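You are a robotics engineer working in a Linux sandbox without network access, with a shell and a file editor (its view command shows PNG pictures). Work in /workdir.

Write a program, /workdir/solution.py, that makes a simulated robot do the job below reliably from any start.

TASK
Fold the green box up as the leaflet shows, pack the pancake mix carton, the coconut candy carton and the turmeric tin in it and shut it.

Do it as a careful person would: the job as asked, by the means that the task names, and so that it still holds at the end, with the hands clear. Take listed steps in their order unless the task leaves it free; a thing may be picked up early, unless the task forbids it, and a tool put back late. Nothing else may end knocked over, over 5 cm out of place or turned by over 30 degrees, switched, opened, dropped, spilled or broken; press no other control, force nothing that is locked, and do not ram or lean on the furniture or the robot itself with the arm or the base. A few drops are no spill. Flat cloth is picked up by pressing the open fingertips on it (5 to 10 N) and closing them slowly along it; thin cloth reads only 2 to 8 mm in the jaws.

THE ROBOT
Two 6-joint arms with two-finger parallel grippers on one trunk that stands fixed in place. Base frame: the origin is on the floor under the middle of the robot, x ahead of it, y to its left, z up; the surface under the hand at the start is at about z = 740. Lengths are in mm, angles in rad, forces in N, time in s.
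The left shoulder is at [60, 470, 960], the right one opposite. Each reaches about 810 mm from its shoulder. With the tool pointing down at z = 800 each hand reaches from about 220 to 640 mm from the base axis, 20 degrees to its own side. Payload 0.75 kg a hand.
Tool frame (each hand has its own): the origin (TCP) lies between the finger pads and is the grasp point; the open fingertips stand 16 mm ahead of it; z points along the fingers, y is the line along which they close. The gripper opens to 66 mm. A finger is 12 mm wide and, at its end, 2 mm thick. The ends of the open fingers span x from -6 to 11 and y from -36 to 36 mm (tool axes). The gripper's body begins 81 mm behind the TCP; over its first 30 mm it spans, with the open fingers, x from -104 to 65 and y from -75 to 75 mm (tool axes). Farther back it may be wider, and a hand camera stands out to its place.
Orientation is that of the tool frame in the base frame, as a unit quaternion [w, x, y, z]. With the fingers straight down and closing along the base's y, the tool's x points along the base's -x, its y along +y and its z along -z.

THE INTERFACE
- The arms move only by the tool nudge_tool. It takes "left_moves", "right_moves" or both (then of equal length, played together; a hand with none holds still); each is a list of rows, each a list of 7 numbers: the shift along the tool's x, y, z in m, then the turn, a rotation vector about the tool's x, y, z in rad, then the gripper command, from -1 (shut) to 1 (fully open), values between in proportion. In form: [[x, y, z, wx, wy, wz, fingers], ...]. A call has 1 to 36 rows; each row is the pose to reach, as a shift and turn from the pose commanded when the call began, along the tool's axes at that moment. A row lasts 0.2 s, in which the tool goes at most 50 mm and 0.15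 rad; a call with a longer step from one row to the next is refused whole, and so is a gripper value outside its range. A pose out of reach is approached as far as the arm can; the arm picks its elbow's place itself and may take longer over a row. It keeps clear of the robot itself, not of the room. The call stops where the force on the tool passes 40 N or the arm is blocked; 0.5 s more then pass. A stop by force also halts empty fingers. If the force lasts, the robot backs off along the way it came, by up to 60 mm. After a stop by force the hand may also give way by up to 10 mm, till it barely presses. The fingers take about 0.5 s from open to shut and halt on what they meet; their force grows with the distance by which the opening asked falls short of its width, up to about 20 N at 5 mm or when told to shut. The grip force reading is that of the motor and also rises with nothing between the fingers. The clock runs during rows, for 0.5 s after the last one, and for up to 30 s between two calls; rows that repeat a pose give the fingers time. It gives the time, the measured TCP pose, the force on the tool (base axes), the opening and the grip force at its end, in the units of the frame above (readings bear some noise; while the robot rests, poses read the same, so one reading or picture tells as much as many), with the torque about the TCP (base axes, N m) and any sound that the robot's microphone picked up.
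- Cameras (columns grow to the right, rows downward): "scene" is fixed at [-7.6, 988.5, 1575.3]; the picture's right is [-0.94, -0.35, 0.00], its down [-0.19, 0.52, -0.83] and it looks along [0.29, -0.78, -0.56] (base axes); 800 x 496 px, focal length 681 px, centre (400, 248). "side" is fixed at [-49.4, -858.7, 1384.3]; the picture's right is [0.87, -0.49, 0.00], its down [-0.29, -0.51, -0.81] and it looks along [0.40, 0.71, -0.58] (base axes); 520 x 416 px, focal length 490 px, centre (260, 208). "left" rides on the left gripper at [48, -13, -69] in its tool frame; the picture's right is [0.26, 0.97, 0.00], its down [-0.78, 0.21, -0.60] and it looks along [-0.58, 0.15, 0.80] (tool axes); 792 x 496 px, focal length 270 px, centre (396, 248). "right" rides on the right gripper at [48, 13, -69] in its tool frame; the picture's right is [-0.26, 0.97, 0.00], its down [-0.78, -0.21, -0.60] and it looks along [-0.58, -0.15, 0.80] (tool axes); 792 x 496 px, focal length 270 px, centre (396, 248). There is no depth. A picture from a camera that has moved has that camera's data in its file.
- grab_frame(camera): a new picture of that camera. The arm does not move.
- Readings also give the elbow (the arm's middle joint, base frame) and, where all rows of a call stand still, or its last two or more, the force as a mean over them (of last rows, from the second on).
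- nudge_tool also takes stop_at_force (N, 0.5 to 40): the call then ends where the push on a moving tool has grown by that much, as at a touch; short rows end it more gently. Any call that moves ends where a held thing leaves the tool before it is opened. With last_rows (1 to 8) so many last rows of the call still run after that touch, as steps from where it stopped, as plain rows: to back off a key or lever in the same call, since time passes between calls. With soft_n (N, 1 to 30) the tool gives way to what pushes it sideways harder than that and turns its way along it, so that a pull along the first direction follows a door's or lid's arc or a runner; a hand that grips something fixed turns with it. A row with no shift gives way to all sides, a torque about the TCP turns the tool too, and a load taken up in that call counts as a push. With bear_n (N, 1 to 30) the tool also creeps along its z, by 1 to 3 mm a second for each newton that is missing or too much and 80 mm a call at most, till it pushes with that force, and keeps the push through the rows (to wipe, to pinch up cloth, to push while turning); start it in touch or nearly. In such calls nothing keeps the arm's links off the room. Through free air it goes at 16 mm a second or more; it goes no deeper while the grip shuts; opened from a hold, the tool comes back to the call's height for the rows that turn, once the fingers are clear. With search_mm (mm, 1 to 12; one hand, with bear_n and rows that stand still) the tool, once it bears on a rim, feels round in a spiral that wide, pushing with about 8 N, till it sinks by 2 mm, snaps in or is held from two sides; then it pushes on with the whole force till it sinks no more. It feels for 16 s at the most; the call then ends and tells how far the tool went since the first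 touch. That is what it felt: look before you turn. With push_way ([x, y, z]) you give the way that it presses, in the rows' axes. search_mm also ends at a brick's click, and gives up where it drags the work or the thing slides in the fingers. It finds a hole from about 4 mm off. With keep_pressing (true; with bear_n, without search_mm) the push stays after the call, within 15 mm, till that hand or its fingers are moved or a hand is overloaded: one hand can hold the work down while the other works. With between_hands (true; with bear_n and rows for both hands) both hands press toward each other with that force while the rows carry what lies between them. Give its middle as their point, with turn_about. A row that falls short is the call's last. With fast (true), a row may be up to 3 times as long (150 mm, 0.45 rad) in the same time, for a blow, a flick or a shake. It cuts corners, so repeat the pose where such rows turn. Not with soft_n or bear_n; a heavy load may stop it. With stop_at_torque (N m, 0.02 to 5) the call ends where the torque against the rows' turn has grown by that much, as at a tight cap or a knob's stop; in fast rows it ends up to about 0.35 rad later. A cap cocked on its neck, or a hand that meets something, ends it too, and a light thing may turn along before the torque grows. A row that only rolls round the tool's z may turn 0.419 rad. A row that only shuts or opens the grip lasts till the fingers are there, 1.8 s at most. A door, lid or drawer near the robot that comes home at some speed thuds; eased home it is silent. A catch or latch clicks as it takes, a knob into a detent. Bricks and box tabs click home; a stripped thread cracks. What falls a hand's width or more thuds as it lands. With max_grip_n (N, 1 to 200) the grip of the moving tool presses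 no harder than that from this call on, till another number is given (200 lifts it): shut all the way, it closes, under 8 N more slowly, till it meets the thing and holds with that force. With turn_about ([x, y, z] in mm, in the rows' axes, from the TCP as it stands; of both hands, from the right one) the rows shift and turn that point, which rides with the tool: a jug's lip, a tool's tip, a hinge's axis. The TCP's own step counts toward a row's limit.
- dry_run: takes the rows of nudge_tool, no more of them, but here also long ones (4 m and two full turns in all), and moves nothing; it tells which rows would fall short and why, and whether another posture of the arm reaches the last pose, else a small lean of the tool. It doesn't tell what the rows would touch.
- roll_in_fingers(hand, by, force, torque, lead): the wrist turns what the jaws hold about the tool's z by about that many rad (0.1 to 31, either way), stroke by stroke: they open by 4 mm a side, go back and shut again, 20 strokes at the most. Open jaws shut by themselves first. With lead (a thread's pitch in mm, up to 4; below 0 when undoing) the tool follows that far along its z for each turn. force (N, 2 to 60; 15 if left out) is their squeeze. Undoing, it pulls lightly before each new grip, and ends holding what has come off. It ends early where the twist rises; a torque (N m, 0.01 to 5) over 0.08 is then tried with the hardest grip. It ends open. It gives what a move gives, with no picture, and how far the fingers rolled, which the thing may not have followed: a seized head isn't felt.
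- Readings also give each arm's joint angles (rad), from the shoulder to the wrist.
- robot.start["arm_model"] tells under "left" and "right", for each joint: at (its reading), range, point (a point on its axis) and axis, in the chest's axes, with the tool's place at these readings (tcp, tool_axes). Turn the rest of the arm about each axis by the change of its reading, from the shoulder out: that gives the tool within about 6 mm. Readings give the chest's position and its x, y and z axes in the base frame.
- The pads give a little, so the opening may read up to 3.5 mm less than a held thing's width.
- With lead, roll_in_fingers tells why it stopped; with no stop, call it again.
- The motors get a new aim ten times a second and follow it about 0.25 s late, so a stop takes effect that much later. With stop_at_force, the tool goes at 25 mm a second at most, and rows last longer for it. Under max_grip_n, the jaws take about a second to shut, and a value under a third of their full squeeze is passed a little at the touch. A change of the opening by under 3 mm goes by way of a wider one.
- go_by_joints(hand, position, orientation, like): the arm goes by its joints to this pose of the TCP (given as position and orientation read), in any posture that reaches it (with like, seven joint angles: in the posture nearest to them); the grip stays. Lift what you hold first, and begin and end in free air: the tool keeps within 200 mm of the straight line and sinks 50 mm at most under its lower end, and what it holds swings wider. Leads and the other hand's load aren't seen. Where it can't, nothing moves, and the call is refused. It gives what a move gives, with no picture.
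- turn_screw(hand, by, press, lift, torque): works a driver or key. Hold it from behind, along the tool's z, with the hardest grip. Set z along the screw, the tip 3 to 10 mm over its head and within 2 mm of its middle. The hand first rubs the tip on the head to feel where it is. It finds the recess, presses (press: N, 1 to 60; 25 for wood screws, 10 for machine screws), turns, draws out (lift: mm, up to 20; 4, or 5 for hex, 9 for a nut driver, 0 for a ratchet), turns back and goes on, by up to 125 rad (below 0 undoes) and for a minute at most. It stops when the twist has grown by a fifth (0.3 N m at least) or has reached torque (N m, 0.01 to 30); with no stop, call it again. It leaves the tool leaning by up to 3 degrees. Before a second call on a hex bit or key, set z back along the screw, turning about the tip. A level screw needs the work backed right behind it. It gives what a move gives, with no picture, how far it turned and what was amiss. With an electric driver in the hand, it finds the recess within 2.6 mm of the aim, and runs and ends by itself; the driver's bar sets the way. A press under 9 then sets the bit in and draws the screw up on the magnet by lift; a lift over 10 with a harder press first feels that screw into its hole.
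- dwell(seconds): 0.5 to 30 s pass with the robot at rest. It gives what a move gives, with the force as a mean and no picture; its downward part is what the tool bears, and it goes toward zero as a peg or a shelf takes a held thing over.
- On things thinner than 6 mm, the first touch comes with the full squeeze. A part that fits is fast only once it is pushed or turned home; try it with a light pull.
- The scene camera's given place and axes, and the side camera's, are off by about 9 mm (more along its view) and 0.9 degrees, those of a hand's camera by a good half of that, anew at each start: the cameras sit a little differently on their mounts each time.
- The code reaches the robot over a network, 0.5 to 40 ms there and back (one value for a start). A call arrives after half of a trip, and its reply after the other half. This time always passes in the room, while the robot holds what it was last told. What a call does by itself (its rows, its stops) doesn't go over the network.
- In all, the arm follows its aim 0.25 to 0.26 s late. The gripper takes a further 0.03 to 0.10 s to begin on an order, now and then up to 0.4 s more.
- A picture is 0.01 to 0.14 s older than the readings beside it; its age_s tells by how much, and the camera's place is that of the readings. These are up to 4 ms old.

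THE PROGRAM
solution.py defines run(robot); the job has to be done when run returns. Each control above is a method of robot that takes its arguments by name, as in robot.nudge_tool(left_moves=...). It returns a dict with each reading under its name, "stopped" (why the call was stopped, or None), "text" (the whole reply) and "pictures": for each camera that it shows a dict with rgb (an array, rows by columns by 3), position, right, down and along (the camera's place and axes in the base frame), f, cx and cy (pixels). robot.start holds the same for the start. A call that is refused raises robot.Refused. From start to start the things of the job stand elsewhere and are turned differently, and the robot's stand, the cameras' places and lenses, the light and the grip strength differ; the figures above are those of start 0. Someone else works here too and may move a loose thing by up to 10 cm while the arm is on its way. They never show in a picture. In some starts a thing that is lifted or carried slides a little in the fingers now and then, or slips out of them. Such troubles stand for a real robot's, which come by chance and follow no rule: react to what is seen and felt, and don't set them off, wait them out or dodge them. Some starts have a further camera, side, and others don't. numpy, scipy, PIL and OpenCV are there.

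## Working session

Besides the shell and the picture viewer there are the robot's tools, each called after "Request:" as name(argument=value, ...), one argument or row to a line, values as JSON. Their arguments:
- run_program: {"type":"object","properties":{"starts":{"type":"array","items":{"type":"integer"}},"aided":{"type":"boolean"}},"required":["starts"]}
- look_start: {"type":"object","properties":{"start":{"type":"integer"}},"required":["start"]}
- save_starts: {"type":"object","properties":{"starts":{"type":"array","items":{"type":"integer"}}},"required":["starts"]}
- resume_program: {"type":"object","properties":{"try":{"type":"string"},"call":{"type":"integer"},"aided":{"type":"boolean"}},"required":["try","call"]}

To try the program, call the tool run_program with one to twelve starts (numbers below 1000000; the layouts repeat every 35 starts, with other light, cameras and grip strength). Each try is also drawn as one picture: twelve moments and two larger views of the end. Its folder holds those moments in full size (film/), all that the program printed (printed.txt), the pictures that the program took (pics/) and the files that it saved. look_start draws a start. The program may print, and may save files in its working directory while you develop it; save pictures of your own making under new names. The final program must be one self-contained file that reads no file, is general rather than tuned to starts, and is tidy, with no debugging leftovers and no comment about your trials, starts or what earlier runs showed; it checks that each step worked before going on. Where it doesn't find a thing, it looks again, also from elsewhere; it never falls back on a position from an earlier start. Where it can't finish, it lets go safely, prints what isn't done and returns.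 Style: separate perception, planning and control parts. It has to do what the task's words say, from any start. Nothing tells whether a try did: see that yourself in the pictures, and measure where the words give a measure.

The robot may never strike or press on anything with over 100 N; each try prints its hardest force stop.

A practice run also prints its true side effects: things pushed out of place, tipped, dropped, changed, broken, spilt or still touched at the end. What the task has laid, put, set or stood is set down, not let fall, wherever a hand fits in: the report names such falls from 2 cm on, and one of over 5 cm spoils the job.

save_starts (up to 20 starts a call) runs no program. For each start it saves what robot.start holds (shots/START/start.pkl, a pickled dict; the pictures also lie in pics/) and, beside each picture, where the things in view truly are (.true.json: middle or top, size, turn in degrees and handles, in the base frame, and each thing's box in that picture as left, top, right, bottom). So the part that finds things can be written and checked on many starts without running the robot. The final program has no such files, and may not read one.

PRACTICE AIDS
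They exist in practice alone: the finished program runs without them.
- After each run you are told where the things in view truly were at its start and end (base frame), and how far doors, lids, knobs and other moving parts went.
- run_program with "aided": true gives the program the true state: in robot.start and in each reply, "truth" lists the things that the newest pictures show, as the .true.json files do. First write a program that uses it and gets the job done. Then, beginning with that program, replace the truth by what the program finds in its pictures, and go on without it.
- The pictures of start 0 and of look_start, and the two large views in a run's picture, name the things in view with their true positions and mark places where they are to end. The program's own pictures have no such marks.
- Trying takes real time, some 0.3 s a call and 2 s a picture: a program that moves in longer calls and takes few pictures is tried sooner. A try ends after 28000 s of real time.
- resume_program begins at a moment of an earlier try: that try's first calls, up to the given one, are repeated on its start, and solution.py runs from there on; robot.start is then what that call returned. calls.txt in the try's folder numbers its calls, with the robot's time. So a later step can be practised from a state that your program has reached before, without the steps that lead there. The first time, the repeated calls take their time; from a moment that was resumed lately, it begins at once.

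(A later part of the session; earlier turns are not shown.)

```bash
cd /workdir; sed -n 248,272p src/e_job.py; cat src/c_planning.py
```

```text
    def tipnote(self, tag, worker, stance):  # DEBUG
        b = true_box(self.hands); stance = stance.on(b)  # DEBUG
        print(" ", tag, np.round(b.place[:2, 3]), round(np.degrees(yaw_of(b.place))), short(b, 0.01), "tip", np.round(stance.place(self.hands[worker].pose, 1, self.hands[worker].width), 1), "w%.0f" % self.hands[worker].width, np.round(stance.across(self.hands[worker].force)), np.round(self.hands[other(worker)].force))  # DEBUG

    def get_behind(self, worker, stance):
        """Lift a panel till it is seen to lean on the fingertip. Gives the stance as the box then lies."""
        for _ in range(6):
            self.keep_pressing()
            self.locate()
            rest = self.angle(stance.name)
            if rest < 7 and "side" in stance.name:
                self.lever_side(worker, ear_stance(self.box, stance))
                continue
            (self.press_onto if rest < 7 else self.lift_panel)(worker, stance.on(self.box))
            self.locate()
            stance, hand = stance.on(self.box), self.hands[worker]
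            tip = stance.place(hand.pose, stance.OUTER, hand.width)
            if self.angle(stance.name) > max(52, rest + 2) or os.environ.get("MOCK"):
                return stance
            self.hands.set_grip(worker, [OPEN], 200)
            self.hands.move({worker: [stance.way(stance.OUTER, out, stance.length + 12, SCOOP)
                                      for out in (tip[0] + 20, stance.length + 9)]}, step=12, free=False)
        raise Failed(f"the {stance.name} could not be lifted")

    def push_over(self, worker, stance, final, hold):

# =====================================================================================
# PLANNING
# =====================================================================================

OPEN, AJAR = 66.0, 24.0
SCOOP, RAMP = -11.0, -32.0
EAR_GRIPPED, EAR_LEVER = -12.0, 28.0
LEVER_STEPS = ((0.5, 1.5), (1.5, 4), (3, 8), (5, 14), (7, 22), (10, 32), (13, 42), (18, 49), (24, 52), (30, 52), (36, 52))
LID_SET, LID_LIFTED, LID_HELD = 80.0, 75.0, 150.0
PLATFORM_X, PLATFORM_Z = 173.0, 837.0
ROW_TURNS = np.array([0.07, 0.07, 0.08, 0.12, 0.12, 0.13])


class Way:
    """A way point: the tool's true pose, the opening, and the force that a point of the tool exerts."""

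    def __init__(self, T, grip=None, push=(0, 0, 0), at=TIP):
        self.T, self.grip, self.push, self.at = T, grip, np.array(push, float), np.array(at, float)

    def shifted(self, shift, push=(0, 0, 0)):
        return Way(pose(shift) @ self.T, self.grip, push, self.at)


class Stance:
    """A hand that works in the plane across a crease, with its fingers closing in that plane.

    Places are given outward from the crease and upward. A tilt turns the hand in the sense of the
    fold; the lean along the crease and the side that the camera is on stay fixed.
    """

    INNER, MIDDLE, OUTER = -1, 0, 1

    def __init__(self, box, name, along, lean, flip):
        panel = PANELS[name]
        axes = np.array([panel.outward, -panel.axis, Z]).T
        self.frame = box.frames()[panel.parent] @ pose(panel.pivot - along * panel.axis, axes)
        self.name, self.along, self.lean, self.flip = name, along, lean, flip
        rim = np.vstack([PANELS[n].edge_points for n in family(name)]) - panel.pivot
        self.length = (rim @ panel.outward)[np.abs(rim @ panel.axis + along) < 4].max()
        self.rotation = turn(X * rad(lean)) @ np.array([flip * Y, flip * X, -Z]).T
        self.corner = TIP[0] - TIP_HALF * np.sign(np.round(self.rotation[2, 0], 2))

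    def on(self, box):
        """The same stance where the box now lies."""
        return Stance(box, self.name, self.along, self.lean, self.flip)

    @property
    def ear(self):
        """The nearer ear of the side that is worked on."""
        return self.name.replace("side", "back ear" if self.along * PANELS[self.name].axis[1] < 0 else "front ear")

    def edge(self, degrees):
        """Where the underside of the panel's free edge is."""
        return polar(self.length, degrees, CARD / 2)

    def tip(self, finger, width):
        return np.array([self.corner, self.flip * finger * width / 2, 16.0])

    def way(self, finger, out, up, tilt, width=OPEN, push=(0, 0)):
        R, tip = turn(-Y * rad(tilt)) @ self.rotation, self.tip(finger, width)
        return Way(self.frame @ pose((out, 0, up) - R @ tip, R), width, self.frame[:3, [0, 2]] @ push, tip)

    def place(self, T, finger, width=OPEN):
        """Where a fingertip is, outward and upward, for a tool pose."""
        return apply(inverse(self.frame) @ T, self.tip(finger, width))[[0, 2]]

    def across(self, force):
        return force @ self.frame[:3, [0, 2]]


def polar(radius, degrees, under=0.0):
    """A point of a panel folded by so many degrees, this far under its middle plane."""
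    a = rad(degrees)
    return np.array([radius * np.cos(a) + under * np.sin(a), radius * np.sin(a) - under * np.cos(a)])


FINGER_BALLS = np.array([(4, 2, 11, 5), (3.5, 5, 0, 9), (4, 9, -15, 14), (-6, 13, -32, 15), (12, 13, -32, 15),
                         (-12, 14, -54, 17), (17, 14, -54, 17)], float)
BODY_BALLS = np.array([(0, y, -89, 24) for y in (-55, -27, 0, 27, 55)] + [
    (48, -13, -80, 20), (48, 13, -80, 20), (-80, 0, -105, 31), (-45, 0, -118, 27),
    (0, 0, -125, 42), (0, 0, -165, 40), (0, 0, -200, 44)], float)
TIP_BALLS = 6
BODY_CORNERS = np.array([*product((-20, 20), (-75, -38, 0, 38, 75), (-75, -103)), *product((60,), (-25, 25), (-70, -90)),
                         *product((-104, -60), (-22, 22), (-81, -130)), *product((-40, 40), (-40, 40), (-165, -220))], float)


def hand_balls(T, width):
    """Balls (x, y, z, radius) that cover a hand, from the fingertips back."""
    fingers = np.stack([(FINGER_BALLS + (0, width / 2, 0, 0)) * (1, s, 1, 1) for s in (1, -1)], axis=1)
    balls = np.vstack([fingers.reshape(-1, 4), BODY_BALLS])
    return np.c_[apply(T, balls[:, :3]), balls[:, 3]]


def arm_balls(arm, q, width):
    elbow, wrist, _, T = arm.links(q)
    forearm = wrist + np.linspace(0.15, 1, 6)[:, None] * (elbow - wrist)
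    return np.vstack([hand_balls(T, width), np.c_[forearm, np.full(6, 42.0)]])


def card_balls(box, names):
    """Small balls that cover some panels."""
    frames, points = box.frames(), [np.zeros((0, 3))]
    for name in names:
        rim = PANELS[name].edge_points[::2]
        points += [apply(frames[name], rim + share * (rim.mean(axis=0) - rim) + Z * CARD / 2) for share in (0, 0.5)]
    points = np.vstack(points)
    return np.c_[points, np.full(len(points), 2.0)]


def gap(a, b):
    """The least distance between two sets of balls."""
    if not len(a) or not len(b):
        return np.inf
    return (cdist(a[:, :3], b[:, :3]) - a[:, 3:] - b[:, 3]).min()


def room_gap(T):
    """The least distance of a hand, beyond its fingers, from the table and the robot's platform."""
    corners = apply(T, BODY_CORNERS)
    outside = np.hypot(np.maximum(corners[:, 0] - PLATFORM_X, 0), np.maximum(corners[:, 2] - PLATFORM_Z, 0))
    tip = apply(T, (0, 0, 16))
    return min(corners[:, 2].min() - TABLE_Z - 8, 3 * outside.min() - 12, max(tip[0] - PLATFORM_X - 35, tip[2] - PLATFORM_Z))


def sweep(arm, ways):
    """How awkward some way points are for an arm, and the balls that it sweeps; None if out of reach."""
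    cost, q, balls = 0.0, None, []
    for way in ways:
        q, before = arm.joints(way.T, q), q
        if q is None or before is not None and np.abs(q - before).max() > 2:
            return None
        span = np.linalg.norm(arm.links(q)[1] - arm.shoulder)
        margin = np.minimum(q - arm.limits[:, 0], arm.limits[:, 1] - q).min()
        cost = max(cost, (max(span - 555, 0) / 18) ** 2 + max(0.4 - q[4], 0) * 12 + max(0.3 - margin, 0) * 12)
        balls.append(arm_balls(arm, q, OPEN if way.grip is None else way.grip))
    return cost + 2 * tightness(min(room_gap(way.T) for way in ways), 14), np.array(balls)


def tightness(distance, wanted):
    return (max(wanted - distance, 0) / 6) ** 2


def rank(arm, options, avoid=(), count=1):
    """The options (cost, way points, anything) that suit the arm best and keep clear, with cost and swept balls.

    avoid lists balls, the distance wanted from them and whether the fingertips may touch them.
    """
    best = []
    for cost, ways, option in sorted(options, key=lambda o: o[0]):
        limit = best[-1][0] if len(best) == count else 40.0
        if cost >= limit:
            break
        swept = sweep(arm, ways)
        if swept and cost + swept[0] < limit:
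            cost, balls = cost + swept[0], swept[1]
            for obstacle, wanted, touching in avoid:
                if cost < limit:
                    cost += tightness(gap(balls[:, TIP_BALLS * touching:].reshape(-1, 4), obstacle), wanted)
            if cost < limit:
                best = sorted(best + [(cost, option, balls.reshape(-1, 4))], key=lambda o: o[0])[:count]
    return best


def best_of(plans, what):
    """Of plans (cost, ...), the cheapest, without its cost."""
    if not plans:
        raise Failed(f"no arm posture was found for {what}")
    plan = min(plans, key=lambda p: p[0])
    print("  plan", what, round(plan[0], 1))  # DEBUG
    return plan[1:]


def looking_pose(side, x, y, z, ahead, inward, roll):
    """A hand's pose for a picture: its fingers lean ahead and inward, and its camera is rolled inward."""
    along = unit((ahead, -inward * side, -1))
    toward = np.array([-np.cos(roll), np.sin(roll) * side, 0])
    toward = unit(toward - along * (toward @ along))
    return pose((x, y * side, z), np.array([toward, np.cross(along, toward), along]).T)


HIGH_LOOKS = [(380, 300, 980, 0.6, 0.0, 0.0), (330, 360, 980, 0.12, 0.0, 0.0)]
INNER_LOOKS = [(330, 40, 860, 0.3, 0.5, 1.2), (440, 50, 825, 0.5, 0.5, 2.2), (310, 20, 825, 0.1, 0.7, -0.4),
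               (400, 70, 815, 0.2, 0.3, -1.3)]
OUTER_LOOKS = [(400, 300, 835, 0.0, 0.1, 1.5), (440, 310, 815, 0.4, -0.1, 1.9), (350, 280, 820, -0.1, 0.7, 1.2),
               (320, 290, 880, 0.3, 0.6, 0.5)]


def plan_route(arm, start, end, width, obstacles):
    """Joint angles that lead from start to end around some balls, and the least distance on the way."""
    def distance(q):
        balls = arm_balls(arm, q, width)
        return min(gap(balls, obstacles), room_gap(arm.tool(q)) + 10, (balls[:, 2] - balls[:, 3]).min() - TABLE_Z - 12)

    def aside(q, rise, back):
        T = arm.tool(q)
        return arm.joints(pose(rise * Z + back * unit((arm.shoulder - T[:3, 3]) * (1, 1, 0))) @ T, q)

    wanted = min(28.0, distance(start) - 1, distance(end) - 1)
    best = (-np.inf, None)
    for rise, back in sorted(product((0, 45, 90, 150, 220), (0, 50, 110, 190)), key=sum):
        corners = [start, aside(start, rise, back), aside(end, rise, back), end]
        corners = [q for q in corners if q is not None]
        path = [a + (b - a) * share for a, b in zip(corners, corners[1:]) if np.abs(b - a).max() > 1e-4
                for share in np.linspace(0, 1, int(np.abs((b - a) / ROW_TURNS).max()) + 2)[1:]] or [end]
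        least = min(map(distance, path))
        if least >= wanted:
            return path, np.inf
        best = max(best, (least, path), key=lambda b: b[0])
    return best[::-1]


def leaning(arm, point, tilt, heading=0.0, spin=0.0):
    """A tool orientation that leans toward the arm's shoulder, or by heading degrees beside it."""
    toward = turn(Z * rad(heading)) @ unit((arm.shoulder - point) * (1, 1, 0))
    upright = np.array([toward, np.cross(-Z, toward), -Z]).T
    return turn(np.cross(Z, toward) * rad(tilt)) @ upright @ turn(Z * rad(spin))


def fingertips(point, R, width=0.0):
    """The way point that sets the lowest corner of the fingertips on a point."""
    corners = TIP + np.array([(x, y, 0) for x in (-TIP_HALF, 0, TIP_HALF) for y in (-width / 2 - 1, 0, width / 2 + 1)])
    heights = corners @ R[2]
    tip = corners[heights < heights.min() + 0.3].mean(axis=0)
    return Way(pose(point - R @ tip, R), width, at=tip)


def pin_options(arm, spots, shift=(0, 0, 0)):
    """Ways in which the shut fingertips may press on one of the spots (cost, point), and drag it by a shift."""
    options = []
    for (cost, point), tilt, heading, spin in product(spots, (10, 20, 30, 40, 48), (-50, -25, 0, 25, 50), (0, 90, -90)):
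        way = fingertips(point, leaning(arm, point, tilt, heading, spin))
        ways = [way, way.shifted(shift)] if np.any(shift) else [way]
        options.append((cost + (tilt / 30) ** 2 + abs(heading) / 60 + abs(spin) / 200, ways, way))
    return options


def family(name):
    return [n for n in PANELS if Box.hangs_on(n, name)]


def standing_balls(box, without=()):
    """Balls on the panels that do not lie flat."""
    return card_balls(box, [n for n, T in box.frames().items() if T[2, 2] < 0.985 and n not in without])


def holding_way(stance, angle, up, inward=0.0):
    """The outer finger, told to shut, bears on the edge of a panel at some degrees, with its tip so high."""
    way = stance.way(stance.OUTER, stance.edge(angle)[0] + 5 - inward, up, SCOOP, push=polar(-2, angle))
    return Way(way.T, 0.0, way.push, way.at)


def edge_way(stance, angle, radius, above, width):
    """The same hold on a panel's edge, but with the hand turning along with the panel."""
    way = stance.way(stance.OUTER, *polar(radius, angle, -above), SCOOP + angle, width, polar(-2, angle))
    return Way(way.T, 0.0, way.push, way.at)


def bending_ways(stance, angles):
    """The outer fingertip lies under the lid's end, at some angles."""
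    return [stance.way(stance.OUTER, *polar(stance.length - 24, a, 9 - a / 14), RAMP + a / 4) for a in angles]


def levering_ways(stance, low, steps):
    """The outer finger, told to shut, carries an ear up by its outer edge, and then the side by that ear.

    Each step gives the side's and the ear's degrees.
    """
    ways = []
    for side, ear in steps:
        along, above = polar(EAR_LEVER, ear)
        out, up = polar(stance.length, side, -above)
        shift = stance.frame[:3, 1] * np.sign(stance.along) * (along - EAR_LEVER)
        way = stance.way(stance.OUTER, out + 1 - side / 8, up + low, SCOOP).shifted(shift, -2 * stance.frame[:3, 0])
        ways.append(Way(way.T, 0.0, way.push, way.at))
    return ways


def over_ways(stance, angles):
    """The outer fingertip pushes a raised panel over through some angles."""
    return [stance.way(stance.OUTER, *polar(stance.length - 10, a, CARD / 2), SCOOP / 2, AJAR, polar(5, a + 90))
            for a in angles]


def sweeping_ways(stance, rolls):
    """The outer fingertip holds a side upright while the wrist rolls by some degrees, so that the other finger sweeps the ear outward."""
    R = stance.way(stance.OUTER, 0, 0, 0).T[:3, :3]
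    inward, endward = -stance.frame[:3, 0], stance.frame[:3, 1] * np.sign(stance.along)
    sense, tip = np.sign(np.cross(inward, endward) @ R[:, 2]), TIP + Y * stance.flip * 24
    ways = []
    for roll in rolls:
        rolled = R @ turn(Z * sense * rad(roll))
< truncated lines 318-334 >
        for along, lean, flip in product((-76, 76) if eared else (-35, 0, 35), range(-40, 41, 10), (1, -1)):
            if eared and along * lean > 0:
                continue
            stance = Stance(box, name, along, lean, flip)
            ways = [stance.way(stance.OUTER, stance.length + 8, up, SCOOP) for up in (-CARD / 2, 60)]
            ways += over_ways(stance, (90, final))
            if eared:
                ways = levering_ways(ear_stance(box, stance), 0, LEVER_STEPS[::10]) + ways + sweeping_ways(stance, (45, 90))
            options.append(((lean / 18) ** 2 + abs(along) / 150, ways, stance))
        for cost, stance, swept in rank(arms[worker], options, [(standing, 8, 0), (obstacles, 15, 0)], 8):
            line = 14 * np.sign(stance.along) * eared
            spots = [((v / 12) ** 2 + (out + 70) ** 2 / 700, apply(stance.frame, (out, line + v, CARD / 2)))
                     for out in (-75, -90, -105, -120) for v in (-15, 0, 15) if not eared or v * line <= 0]
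            avoid = [(swept, 24, 0), (moving, 10, 0), (standing, 10, 0), (obstacles, 15, 0)]
            for more, pin, _ in rank(arms[other(worker)], pin_options(arms[other(worker)], spots), avoid):
                plans.append((cost + more, worker, stance, pin))
    return best_of(plans, "the " + name)


def plan_pin(arm, box, spots, avoid):
    """How a hand best presses on one of some spots of the flat blank, the first of them for choice."""
    spots = [(k / 2, apply(box.place, (x, y, CARD))) for k, (x, y) in enumerate(spots)]
    return best_of(rank(arm, pin_options(arm, spots), avoid), "holding the box")[0]


def plan_precrease(arms, box, name, obstacles):
    """The right hand's stance at the lid's end of the blank, to fold the lid up."""
    options = [(abs(lean) / 15 + abs(along) / 40, [holding_way(stance, 0, 0), edge_way(stance, 23, stance.length + 14, 0, OPEN)]
                + bending_ways(stance, (0, 40, LID_SET)), stance)
               for along, lean, flip in product((0, -40, 40), range(-30, 31, 10), (1, -1))
               for stance in [Stance(box, name, along, lean, flip)]]
    return best_of(rank(arms["right"], options, [(obstacles, 8, 0)]), "lifting the lid")


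def ear_ways(box, name, lean, flip, angles, width=0.0):
    """The fingers hold an ear from above, leaning toward its crease, while it stands at some angles.

    The wrist cannot roll all the way with it, so they stand askew of an ear that points far outward.
    """
    panel, ways = PANELS[name], []
    upward = np.sign(panel.pivot[0]) * X
    along = -np.cos(rad(lean)) * upward + np.sin(rad(lean)) * panel.outward
    R = np.array([np.cross(flip * Z, along), flip * Z, along]).T
    grasp = panel.pivot + 45 * panel.outward + 4 * upward
    for a in angles:
        side = np.interp(a, (angles[0], angles[0] + 40), (min(box.angles[panel.parent], rad(93)), rad(90)))
        frame = box.folded({name: rad(a), panel.parent: side}).frames()[name]
        askew = turn(panel.axis * rad(max(EAR_GRIPPED - a, 0))) @ R
        ways.append(Way(frame @ pose(grasp - askew @ TIP, askew), width))
    return ways


def plan_ears(arms, box, end, obstacles):
    """For the two ears at one end: the hand that folds them, its hold on each, and the other hand's on the floor."""
    worker, toward = ("left", 1) if end == "front" else ("right", -1)
    holds, swept = {}, []
    for name in (f"{side} {end} ear" for side in ("near", "far")):
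        angles = np.linspace(np.degrees(box.angles[name]), 160, 8)
        options = [(abs(lean - 6) / 10, ear_ways(box, name, lean, flip, angles), (lean, flip))
                   for lean, flip in product((-6, 0, 6, 12, 18), (1, -1))]
        holds[name], balls = best_of(rank(arms[worker], options, [(obstacles, 15, 0)]), "the " + name)
        swept.append(balls)
    spots = [((y / 70) ** 2, apply(box.place, (0, toward * y, CARD))) for y in (20, 45, 70, 120)]
    avoid = [(np.vstack(swept), 25, 0), (standing_balls(box), 10, 0), (obstacles, 15, 0)]
    pin = best_of(rank(arms[other(worker)], pin_options(arms[other(worker)], spots), avoid), "holding the box")[0]
    return worker, holds, pin


def wall_point(front, curl, radius):
    """A point on the inner wall's outer face, with the front wall and the two creases above it at some degrees."""
    return (polar(-TOP_HINGE - HALF_DEPTH, front) + polar(TOP_HINGE - INNER_HINGE, front + min(0.85 * curl, 90))
            + polar(radius, front + curl, CARD / 2))


def rolling_ways(stance, front, curl):
    """From under the inner wall's edge, one fingertip rolls it over while the other brings the front wall up."""
    edge = wall_point(front, curl, 51)
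    low = max(edge[1] - 19, 5)
    ways = [stance.way(stance.INNER, edge[0] + out, low, -45, 0.0) for out in (10, (low - edge[1]) / 3)]
    for a, b, width in ((10, 62, 10), (25, 75, 36), (42, 85, 44), (60, 90, 44)):
        if a > front + 5:
            ways.append(stance.way(stance.INNER, *wall_point(a, b, 31), -45, width))
    for a, b, radius in ((78, 98, 36), (90, 110, 30), (90, 135, 27), (90, 160, 24), (90, 180, 22)):
        inner, outer = wall_point(a, b, 31), polar(radius, a, CARD / 2)
        span = outer - inner
        ways.append(stance.way(stance.INNER, *inner, np.degrees(np.arctan2(span[1], span[0])), np.linalg.norm(span)))
    return ways


def plan_front(arms, box, obstacles):
    """The left hand's stance at the front wall, and the right hand's hold on the floor."""
    standing, options = standing_balls(box, family("front")), []
    for lean, flip in product(range(-30, 31, 10), (1, -1)):
        stance = Stance(box, "front", 0, lean, flip)
        ways = [stance.way(stance.OUTER, 118, 0, SCOOP)] + rolling_ways(stance, 0, 40)
        options.append((abs(lean) / 15, ways, stance))
    stance, swept = best_of(rank(arms["left"], options, [(standing, 5, 0), (obstacles, 15, 0)]), "the front wall")
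    spots = [((y / 70) ** 2, apply(box.place, (0, y, CARD))) for y in (0, 20, 45, 70)]
    avoid = [(swept, 20, 0), (standing, 10, 0), (obstacles, 15, 0)]
    return stance, best_of(rank(arms["right"], pin_options(arms["right"], spots), avoid), "holding the box")[0]


def good_balls(name, place):
    good = GOODS[name]
    grid = [(x, y, good.size[2] / 2) for x in np.linspace(-1, 1, 6) * (good.size[0] / 2 - 10)
            for y in np.linspace(-1, 1, 3) * (good.size[1] / 2 - 10)]
    return np.c_[apply(place, grid), np.full(len(grid), 14.0)]


def grasp_in_good(name, spin, lean):
    """The tool's pose in a good's frame: across its width, leaning along its length."""
    R = turn(Z * rad(spin)) @ turn(Y * rad(lean)) @ np.diag([-1.0, 1, -1])
    return pose(Z * (4 + 5 * abs(np.sin(rad(lean)))) - R @ TIP, R)


def plan_carry(arms, name, place, berth, obstacles, walls):
    """The hand that carries a good to a berth, its hold on it, and how the good then lies."""
    good, plans = GOODS[name], []
    for hand in HANDS:
        options = []
        for spin, lean, half in product(range(0, 360, 15 if good.round else 180), (0, 12, -12, 24, -24, 35, -35), (0, 180)):
            hold = grasp_in_good(name, spin, lean)
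            end = berth @ pose(rotation=turn(Z * rad(half - spin)))
            ways = [Way(pose(Z * up) @ place @ hold, OPEN) for up in (0, 60)]
            ends = [Way(pose(Z * up) @ end @ hold, good.size[1] + 6) for up in (65, 0)]
            between = [Way(blend(ways[1].T, ends[0].T, share), good.size[1]) for share in (0.33, 0.67)]
            cost = (lean / 20) ** 2 + apart(ways[1].T, ends[0].T)[1] / 3
            options.append((cost, ways + between + ends, (hand, hold, end)))
        plans += [(cost, *option) for cost, option, _ in rank(arms[hand], options, [(obstacles, 8, 0), (walls, 0, 0)])]
    return best_of(plans, "carrying the " + name)


def carrying_height(start, end, balls):
    """How far above the table a good has to travel, to pass over what stands between two places."""
    track = np.linspace(start[:2, 3], end[:2, 3], 15)
    near = cdist(balls[:, :2], track).min(axis=1) < 85
    return (balls[near, 2] + balls[near, 3] - TABLE_Z).max(initial=5) + 14


def leaflet_balls(leaflet):
    """Balls just behind the face of the leaflet, which leans back from its foot."""
    up = unit((193, 0, 265))
    points = [s * up + y * Y + 22 * np.cross(Y, up) for s in range(5, 330, 28) for y in range(-196, 197, 28)]
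    return np.c_[apply(leaflet, points), np.full(len(points), 24.0)]


def clear_of_leaflet(box, place, leaflet, margin):
    """The place, drawn toward the robot as far as it takes to keep the box some way off the leaflet."""
    card = card_balls(Box(place, box.angles), PANELS)[:, :3]
    x, y, z = apply(inverse(leaflet), card).T
    excess = (x - 0.73 * z + margin)[np.abs(y) < 210 + margin]
    return pose(-X * max(excess.max(initial=0), 0)) @ place


def in_the_way(name, place, box, target):
    """Whether a good lies where the blank slides on its way to the target, or where the hands work around it."""
    balls = good_balls(name, place)
    x, y = np.abs(apply(inverse(target), balls[:, :3])[:, 0]), apply(inverse(target), balls[:, :3])[:, 1]
    crowding = (x < 195) & (y > -270) & (y < 405) | (x < 100) & (y > -385) & (y < 0)
    slid = [card_balls(Box(blend(box.place, target, share)), PANELS) for share in np.linspace(0.25, 1, 4)]
    return crowding.any() or gap(balls, np.vstack(slid)) < 3


def free_spot(name, place, box, target, table, obstacles):
    """The nearest place out of the way where a good finds room on the table."""
    side, half = np.sign(place[1, 3]), GOODS[name].size[:2] / 2 + 18
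    spots = [on_table(x, side * y, 0) for x in range(260, 561, 20) for y in range(400, 581, 20)]
    blank = card_balls(box, PANELS)
    for spot in sorted(spots, key=lambda spot: apart(spot, place)[0]):
        under = table[np.all(np.abs(GRID - spot[:2, 3]) < half, axis=2)]
        balls = good_balls(name, spot)
        if (under > 0.4).mean() > 0.97 and gap(balls, obstacles) > 40 and gap(balls, blank) > 12 \
                and not in_the_way(name, spot, box, target):
            return spot
    raise Failed(f"there is no room to set the {name} aside")


def plan_drag(arms, box, place, table_edge, obstacles):
    """Where each hand presses on the blank's middle line to slide it to a place: the spots and the way points."""
    avoid, plans = [(obstacles, 15, 0), (standing_balls(box), 10, 0)], {}
    for hand, choices in (("left", (-140, -70, 0)), ("right", (120, 200, 290))):
        found = []
        for k, y in enumerate(choices):
            start, end = (apply(T, (0, y, CARD)) for T in (box.place, place))
            if min(start[0], end[0]) > table_edge + 20 and not (found and found[-1][0] < k):
                found += [(cost + k, y, way) for cost, way, _ in rank(arms[hand], pin_options(arms[hand], [(0, start)], end - start), avoid)]
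        plans[hand] = best_of(found, "sliding the blank")
    return plans


def wall_hold(box, depth, width, across=False):
    """The upright left hand at the middle of the double front wall, with its fingertips so far below the top."""
    R = np.array([-Y, -X, -Z] if across else [X, -Y, -Z]).T
    return Way(box.place @ pose((0, -93.2 + 2.5 * across, WALL + CARD - depth) - R @ TIP, R), width)


def lid_point(angle, radius, under=CARD / 2):
    """A point on the lid's outer face, with the back wall and then the lid folded by so many degrees in all."""
    return polar(WALL, min(angle, 90)) + polar(radius, angle, under)


def flap_point(angle, flap, radius, under=CARD / 2):
    return lid_point(angle, FLAP_HINGE - LID_HINGE, 0) + polar(radius, angle + flap, under)


def spanning(stance, inner, outer, push=(0, 0)):
    """The way point that sets the two fingertips on two points."""
    span = outer - inner
    return stance.way(stance.INNER, *inner, np.degrees(np.arctan2(span[1], span[0])), np.linalg.norm(span), push)


def lifting_ways(stance, flap, angles, width=0.0):
    """The fingers hold the flap and carry the lid up through some angles."""
    return [stance.way(stance.MIDDLE, *(flap_point(a, flap - a / 5, 24, 0) - polar(a / 30, a)),
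                       a + flap - a / 5 - 90, width) for a in angles]


def pushing_ways(stance, angles):
    """The shut fingers push the lid over from behind: first at its corner, then farther in."""
    ways = []
    for a in angles:
        tip = lid_point(a, np.interp(a, (72, 115), (158, 125)), 3.5)
        if a < 72:
            tip = lid_point(a, FLAP_HINGE - LID_HINGE, 3.5) - polar(25, 72)
        ways.append(stance.way(stance.INNER, *tip, -45, 0.0, polar(2, a + 90)))
    return ways


def bracing_ways(stance):
    """One fingertip slides down the lid toward its hinge, and the other gets behind the back wall."""
    ways = [stance.way(stance.INNER, *lid_point(LID_HELD, s), -40, width, polar(300 / s, LID_HELD + 90))
            for s, width in ((100, 30.0), (70, OPEN), (52, OPEN))]
    return ways


def tucking_ways(stance):
    """One fingertip holds the lid down while the other folds the flap in and leads it behind the front wall."""
    return [spanning(stance, flap_point(a, flap, radius), lid_point(a, 160), (push, 0)) for a, flap, radius, push in (
        (135, 50, 33, 0), (150, 55, 33, 0), (158, 62, 33, 0), (159, 85, 33, 3), (159, 108, 33, 7),
        (166, 108, 32, 7), (171, 106, 22, 7))]


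def plan_lid(arms, box, obstacles):
    """The right hand's stances for lifting and for pushing the lid, and the left hand's hold on the box meanwhile."""
    flap, stances, swept = np.degrees(box.angles["flap"]), [], []
    for path in (lambda s: lifting_ways(s, flap, (0, 40, LID_LIFTED)),
                 lambda s: pushing_ways(s, (25, 60, 90, 125, LID_HELD)) + bracing_ways(s)):
        options = [(abs(lean) / 20, path(stance), stance) for lean, flip in product(range(-30, 31, 10), (1, -1))
                   for stance in [Stance(box, "back", 0, lean, flip)]]
        stance, balls = best_of(rank(arms["right"], options, [(obstacles, 15, 0)]), "raising the lid")
        stances.append(stance)
    lid = np.vstack([card_balls(box.folded({"back": rad(90), "lid": rad(a)}), family("lid")) for a in (0, 20, 40)])
    avoid = [(lid, 20, 0), (standing_balls(box, family("back")), 5, 0), (obstacles, 15, 0)]
    return *stances, plan_carton_pin(arms, box, avoid)


def plan_carton_pin(arms, box, avoid):
    """How the left hand holds the packed box down by the carton in it."""
    carton = GOODS["pancake mix carton"]
    spots = [((x / 50) ** 2, apply(box.place @ carton.berth, (x, 0, carton.size[2]))) for x in (-45, -25, 0)]
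    return best_of(rank(arms["left"], pin_options(arms["left"], spots), avoid), "holding the box")[0]


def plan_tuck(arms, box, obstacles):
    options = [(abs(lean) / 15, tucking_ways(stance), stance) for lean, flip in product(range(-30, 31, 10), (1, -1))
               for stance in [Stance(box, "back", 0, lean, flip)]]
    return best_of(rank(arms["left"], options, [(obstacles, 15, 0)]), "tucking the flap in")[0]
```

```bash
cd /workdir; ls runs/049_start12 runs/050_start12; wc -l runs/049_start12/calls.txt; tail -12 runs/049_start12/calls.txt | cut -c1-200; sed -n 470,480p runs/049_start12/calls.txt | cut -c1-200; head -5 runs/050_start12/printed.txt | cut -c1-200; head -3 runs/050_start12/calls.txt | cut -c1-200; ls tmp/st | grep -E '^80[0-9]\.' 
```

```text
runs/049_start12:
calls.txt
film
film.png
pics
printed.txt
solution.py

runs/050_start12:
calls.txt
film
film.png
pics
printed.txt
solution.py
627 runs/049_start12/calls.txt
616 1031.9 s nudge_tool
617 1033.3 s nudge_tool
618 1034.8 s nudge_tool
619 1035.5 s nudge_tool
620 1036.3 s nudge_tool
621 1037.0 s nudge_tool
622 1042.6 s nudge_tool
623 1050.4 s nudge_tool
624 1051.3 s nudge_tool
625 1051.3 s grab_frame
626 1052.5 s nudge_tool
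627 1054.4 s nudge_tool
470 796.9 s nudge_tool
471 801.7 s nudge_tool
472 803.0 s nudge_tool
473 804.4 s nudge_tool
474 807.7 s nudge_tool
475 808.9 s nudge_tool
476 810.4 s nudge_tool
477 810.5 s grab_frame
478 813.5 s nudge_tool
479 817.2 s nudge_tool
480 824.6 s nudge_tool
resumed at 810.50_387.7_-379.3.pkl off 0.80
STATE [387. 161.] -179 {'front': 90, 'top': 93, 'inner': 86, 'near side': 90, 'near back ear': 90, 'far side': 90, 'far back ear': 90}
  plan the far wing 7.1
== far wing right 0 20 1 pin [-90.   0.   1.] [ 0.61 -0.42 -0.67]
press {'left': (array([-1.5, -1. , 19.9]), np.float64(20.3))}
1 2.2 s nudge_tool
2 3.9 s nudge_tool
3 4.0 s grab_frame
801.70_391.4_-379.5.pkl
803.00_392.2_-379.4.pkl
804.40_392.3_-379.4.pkl
807.70_386.7_-379.4.pkl
808.90_387.5_-379.4.pkl
```

View /workdir/runs/065_start12/film.png

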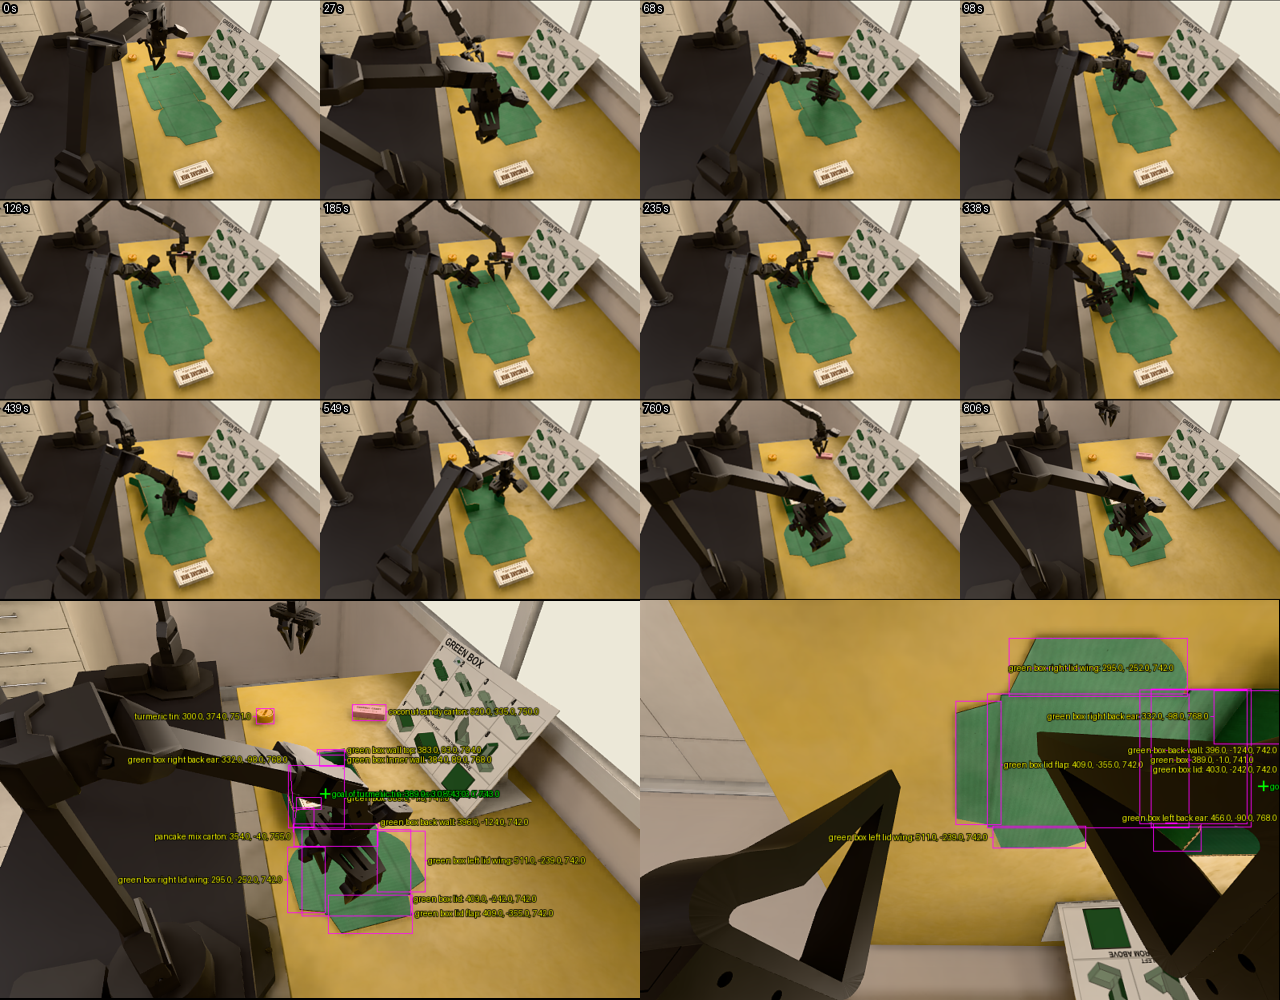

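```bash
cd /workdir; grep -n "def catch_edge" -A75 tmp/src_060/e_job.py | cut -c1-220; cat dev/e25.py | head -70; grep -A22 "== front" runs/045_start12/printed.txt | cut -c1-160 | head -40
```

```text
136:    def catch_edge(self, worker, stance, angle):
137-        """Set the outer fingertip low beside a panel's free edge and shut it softly against the edge."""
138-        edge = stance.edge(angle)
139-        if edge[1] > 16:
140-            self.hands.move({worker: [stance.way(stance.OUTER, *(edge + (5, -12)), SCOOP)]}, step=8)
141-        else:
142-            self.touch_down(worker, stance.way(stance.OUTER, edge[0] + 5, -CARD / 2, SCOOP))
143-        self.hands.set_grip(worker, [0.0] * (6 if angle < 30 else 1), 4)
144-        self.report("edge w%.0f" % self.hands[worker].width, worker, stance)  # DEBUG
145-
146-    def nudge_edge(self, worker, stance, angle):
147-        """Raise a caught edge by the little that its crease's friction keeps up, and let it go."""
148-        hands, hand = self.hands, self.hands[worker]
149-        first = stance.place(hand.pose, stance.OUTER, hand.width)[1]
150-        hand.restart_from(holding_way(stance, angle, first - 7))
151-        up = first - 4
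152-        for _ in range(18):
153-            hands.move({worker: [holding_way(stance, angle, up)]}, step=1.0, free=False, slew=0.012)
154-            if stance.place(hand.pose, stance.OUTER, hand.width)[1] > first + 1.3:
155-                break
156-            up += 0.7 + 0.35 * np.clip(hand.force[2], 0, 6)
157-        self.report("nudged", worker, stance)  # DEBUG
158-        hands.set_grip(worker, [OPEN] * 2, 200)
159-
160-    def lift_panel(self, worker, stance):
161-        """Carry a panel's edge up its arc by friction, till it stands steeply with the fingertip well behind it.
162-
163-        The very tip holds little, so a flat panel is first nudged up and then taken lower.
164-        """
165-        hands, hand, angle = self.hands, self.hands[worker], self.angle(stance.name)
166-        hands.move({worker: [stance.way(stance.OUTER, *(stance.edge(angle) + (9, 9)), SCOOP)]}, max_grip_n=200)
167-        hands.settle(worker)
168-        self.catch_edge(worker, stance, angle)
169-        if angle < 3:
170-            self.nudge_edge(worker, stance, angle)
171-            self.catch_edge(worker, stance, angle)
172-        first = stance.place(hand.pose, stance.OUTER, hand.width)[1]
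173-        top, rise = max(62.0, angle + 5), first - stance.edge(angle)[1] - 1
174-        hand.restart_from(holding_way(stance, angle, first - 7))
175-        ways = [holding_way(stance, angle, first - low, 5) for low in (5, 5, 3, 3, 3)]
176-        ways += [holding_way(stance, a, stance.edge(a)[1] + rise, 5)
177-                 for a in angle + (top - angle) * np.linspace(0, 1, int((top - angle) / 2.3) + 2) ** 1.25]
178-        ways += [holding_way(stance, top + 4, stance.edge(top)[1] + min(rise, -9), 5)]
179-        hands.move({worker: ways}, step=4, free=False, slew=0.008, max_grip_n=5)
180-        self.report("raised w%.0f" % hand.width, worker, stance)  # DEBUG
181-
182-    def get_behind(self, worker, stance):
183-        """Lift a panel till it is seen to lean on the fingertip. Gives the stance as the box then lies."""
184-        for _ in range(6):
185-            self.locate()
186-            rest = self.angle(stance.name)
187-            self.lift_panel(worker, stance.on(self.box))
188-            self.locate()
189-            stance, hand = stance.on(self.box), self.hands[worker]
190-            tip = stance.place(hand.pose, stance.OUTER, hand.width)
191-            if self.angle(stance.name) > max(52, rest + 2):
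192-                return stance
193-            self.hands.set_grip(worker, [OPEN], 200)
194-            self.hands.move({worker: [stance.way(stance.OUTER, out, stance.length + 12, SCOOP)
195-                                      for out in (tip[0] + 20, stance.length + 9)]}, step=12, free=False)
196-        raise Failed(f"the {stance.name} could not be lifted")
197-
198-    def push_over(self, worker, stance, final, hold):
199-        """Fold a raised panel over to some degrees, and hold it there."""
200-        hands, hand, finger = self.hands, self.hands[worker], stance.OUTER
201-        radius = stance.length - 10
202-
203-        def tip():
204-            return stance.place(hand.pose, finger, hand.width)
205-
206-        hand.grip = hand.width
207-        over = min(final, 132)
208-        ways = over_ways(stance, np.linspace(max(self.angle(stance.name), 72) + 8, over, 6))
209-        hands.move({worker: ways}, step=6, free=False, max_grip_n=200)
210-        self.report("over", worker, stance)  # DEBUG
211-        aim, goal = polar(radius, over, CARD / 2), polar(radius, final, CARD / 2)
def hw(S,a,up,inward,tilt):
    way=S.way(1,S.edge(a)[0]+4-inward,up,tilt,push=polar(-2,a)); return Way(way.T,0.0,way.push,way.at)
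def catch(J,worker,S,angle,tilt,grip):
    hands,hand=J.hands,J.hands[worker]
    edge=S.edge(angle)
    if edge[1]>16:
        hands.move({worker:[S.way(1,*(edge+(4,-12)),tilt)]},step=8); hands.set_grip(worker,[0.0]*6,grip); return
    way=S.way(1,edge[0]+4,-CARD/2,tilt)
    J.touch_down(worker,way)
    give=S.across(hand.give(way.at,S.frame[:3,0]*(grip+4)))
    sink=max((4+give[0])*np.sin(rad(-tilt))+give[1],0)+1
    T=hand.goal
    hands.move({worker:[Way(pose(-Z*sink*k)@T,g) for k,g in ((0.3,OPEN),(0.55,56),(0.8,46),(1,34),(1,0),(1,0),(1,0))]},step=50,free=False,max_grip_n=grip)
def attempt(J,worker,S,nudge,tilt,grip,extra,rows):
    hands,hand=J.hands,J.hands[worker]
    def st():
        b=true_box(hands); a=b.angles[S.name]; p=S.on(b).place(hand.pose,1,hand.width)
        return '[%.1f r%.0f u%.1f w%.0f F%.0f,%.0f]'%(np.degrees(a),p@(np.cos(a),np.sin(a)),p@(-np.sin(a),np.cos(a)),hand.width,*S.across(hand.force))
    angle=J.angle(S.name); out='n%d t%d g%d e%d r%d a%.1f'%(nudge,tilt,grip,extra,rows,angle)
    hands.move({worker:[S.way(1,*(S.edge(angle)+(9,9)),tilt)]},max_grip_n=200); hands.settle(worker)
    if nudge and angle<1.0:
        catch(J,worker,S,angle,SCOOP,4); J.nudge_edge(worker,S,angle); out+=' kept%.1f'%np.degrees(true_box(hands).angles[S.name])
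    catch(J,worker,S,angle,tilt,grip); out+=st()
    first=S.place(hand.pose,1,hand.width)[1]-np.sin(rad(-tilt))*(OPEN-hand.width)/2
    top,rise=max(62.0,angle+5),first-S.edge(angle)[1]
    hand.restart_from(hw(S,angle,first-7,0,tilt))
    ways=[hw(S,angle,first-low,extra,tilt) for low in (5,4,3)]
    ways+=[hw(S,a,S.edge(a)[1]+rise,extra,tilt) for a in angle+(top-angle)*np.linspace(0,1,rows+1)[1:]**1.2]
    ways+=[hw(S,top+4,S.edge(top)[1]+min(rise,-9),extra,tilt)]
    hands.move({worker:ways},step=20,free=False,slew=0.010,max_grip_n=grip)
    print(out+st(),'pin',np.round(hands[other(worker)].force).astype(int))
VARIANTS=[(0,-8,8,4,7),(1,-11,7,3,7),(1,-11,6,3,24)]
def get_behind(self,worker,stance):
    for k in range(7):
        self.keep_pressing()
        self.box=true_box(self.hands)
        rest=self.angle(stance.name)
        attempt(self,worker,stance.on(self.box),*VARIANTS[(k//2+self.variant)%3 if rest<2.5 else 1])
        self.locate()
        stance,hand=stance.on(self.box),self.hands[worker]
        tip=stance.place(hand.pose,stance.OUTER,hand.width)
        if self.angle(stance.name)>max(52,rest+2) or os.environ.get('MOCK'): return stance
        self.hands.set_grip(worker,[OPEN],200)
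        self.hands.move({worker:[stance.way(stance.OUTER,out,stance.length+12,SCOOP) for out in (tip[0]+20,stance.length+9)]},step=12,free=False)
    raise Failed(f"the {stance.name} could not be lifted")
Job.get_behind=get_behind
def run(robot):
    J=Job(robot); H=J.hands
    if os.environ.get('MOCK'):
        J.box=truth_box(robot.start); J.box=Box(J.box); J.table_edge=230; J.leaflet=on_table(640,0,0); J.table=np.ones(GRID.shape[:2]); _known.update({t['name']:t for t in robot.start['truth']})
        J.places={n:on_table(*_known[n]['centre'][:2],rad(_known[n]['yaw'])) for n in GOODS}; Job.spot_good=lambda s,w,n:s.places[n]
    else: J.survey()
    J.variant=int(os.getcwd().split('start')[-1])%3 if 'start' in os.getcwd() else 0
    rep=Job.report
    Job.report=lambda s,t,*a:rep(s,t,*a) if t in('held',) else None
    target=J.workplace(390,15,172,12)
    J.make_room(target)
    for name,margin in (('far side',14),('near side',8)):
        target=J.workplace(390,15,172,margin)
        for _ in range(2):
            d,a=apart(J.box.place,target)
            if d>9 or a>rad(3):
                J.drag(target)
                if os.environ.get('MOCK'): J.box.place=target
        state(J)
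        try: J.fold_over(name,158,5)
        except Failed as e: print('FAIL',e); J.hands.set_grip('left',[40],200); J.hands.set_grip('right',[40],200); J.let_up(*HANDS); J.locate()
    state(J)
== front 0 1 pin [-0. 45.  3.] [ 0.21  0.27 -0.94]
press {'right': (array([-0.5,  1.7, 23.2]), 13.2)}
edge w53 tip [56.9 -0.6] r,u 56.9 -1.0 F [ 9. 15.] ang 0.4 [0. 0.]
nudged tip [56.9 -0.4] r,u 56.9 -0.8 F [ 2. -3.] ang 0.4 [-0.  0.]
edge w48 tip [57.1 -1.8] r,u 57.1 -2.2 F [ 7. 13.] ang 0.4 [-1. -1.]
raised w17 tip [20.5 19.5] r,u 28.2 2.8 F [5. 2.] ang 37.9 [-6. -1.]
edge w41 tip [50.5  2.8] r,u 48.7 -13.6 F [2. 2.] ang 18.8 [-0.  0.]
raised w26 tip [15.4  8.7] r,u 17.1 -4.3 F [ 5. -0.] ang 43.7 [-3.  0.]
curled tip [18.4 22. ] r,u 28.6 1.6 F [7. 1.] ang 46.9 [-3. -0.]
STATE [389.   1.] -176 {'front': 17, 'top': 22, 'near side': 89, 'near front ear': 86, 'near back ear': 90, 'far side': 90, 'far front ear': 87, 'far back ear':
inner [91. 32.] w0 F [1. 2.] [17, 22, 1, 89, 90, 86, 87] [389.   1.]
inner [48. 59.] w35 F [ 3. -2.] [41, 33, 4, 89, 90, 86, 87] [389.   1.]
inner [22. 64.] w44 F [4. 3.] [65, 34, 4, 89, 90, 88, 88] [389.   1.]
inner [-2. 66.] w44 F [3. 4.] [86, 34, 4, 89, 90, 89, 89] [389.   1.]
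inner [-22.  59.] w41 F [6. 6.] [91, 74, 7, 89, 89, 99, 100] [389.   1.]
inner [-36.  45.] w41 F [4. 6.] [90, 96, 12, 90, 90, 93, 93] [389.   1.]
stopped: stopped in row 4 (left hand): the held thing left the tool; the commanded pose is now the measured one []
Traceback (most recent call last):
  File "solution.py", line 1335, in run
```

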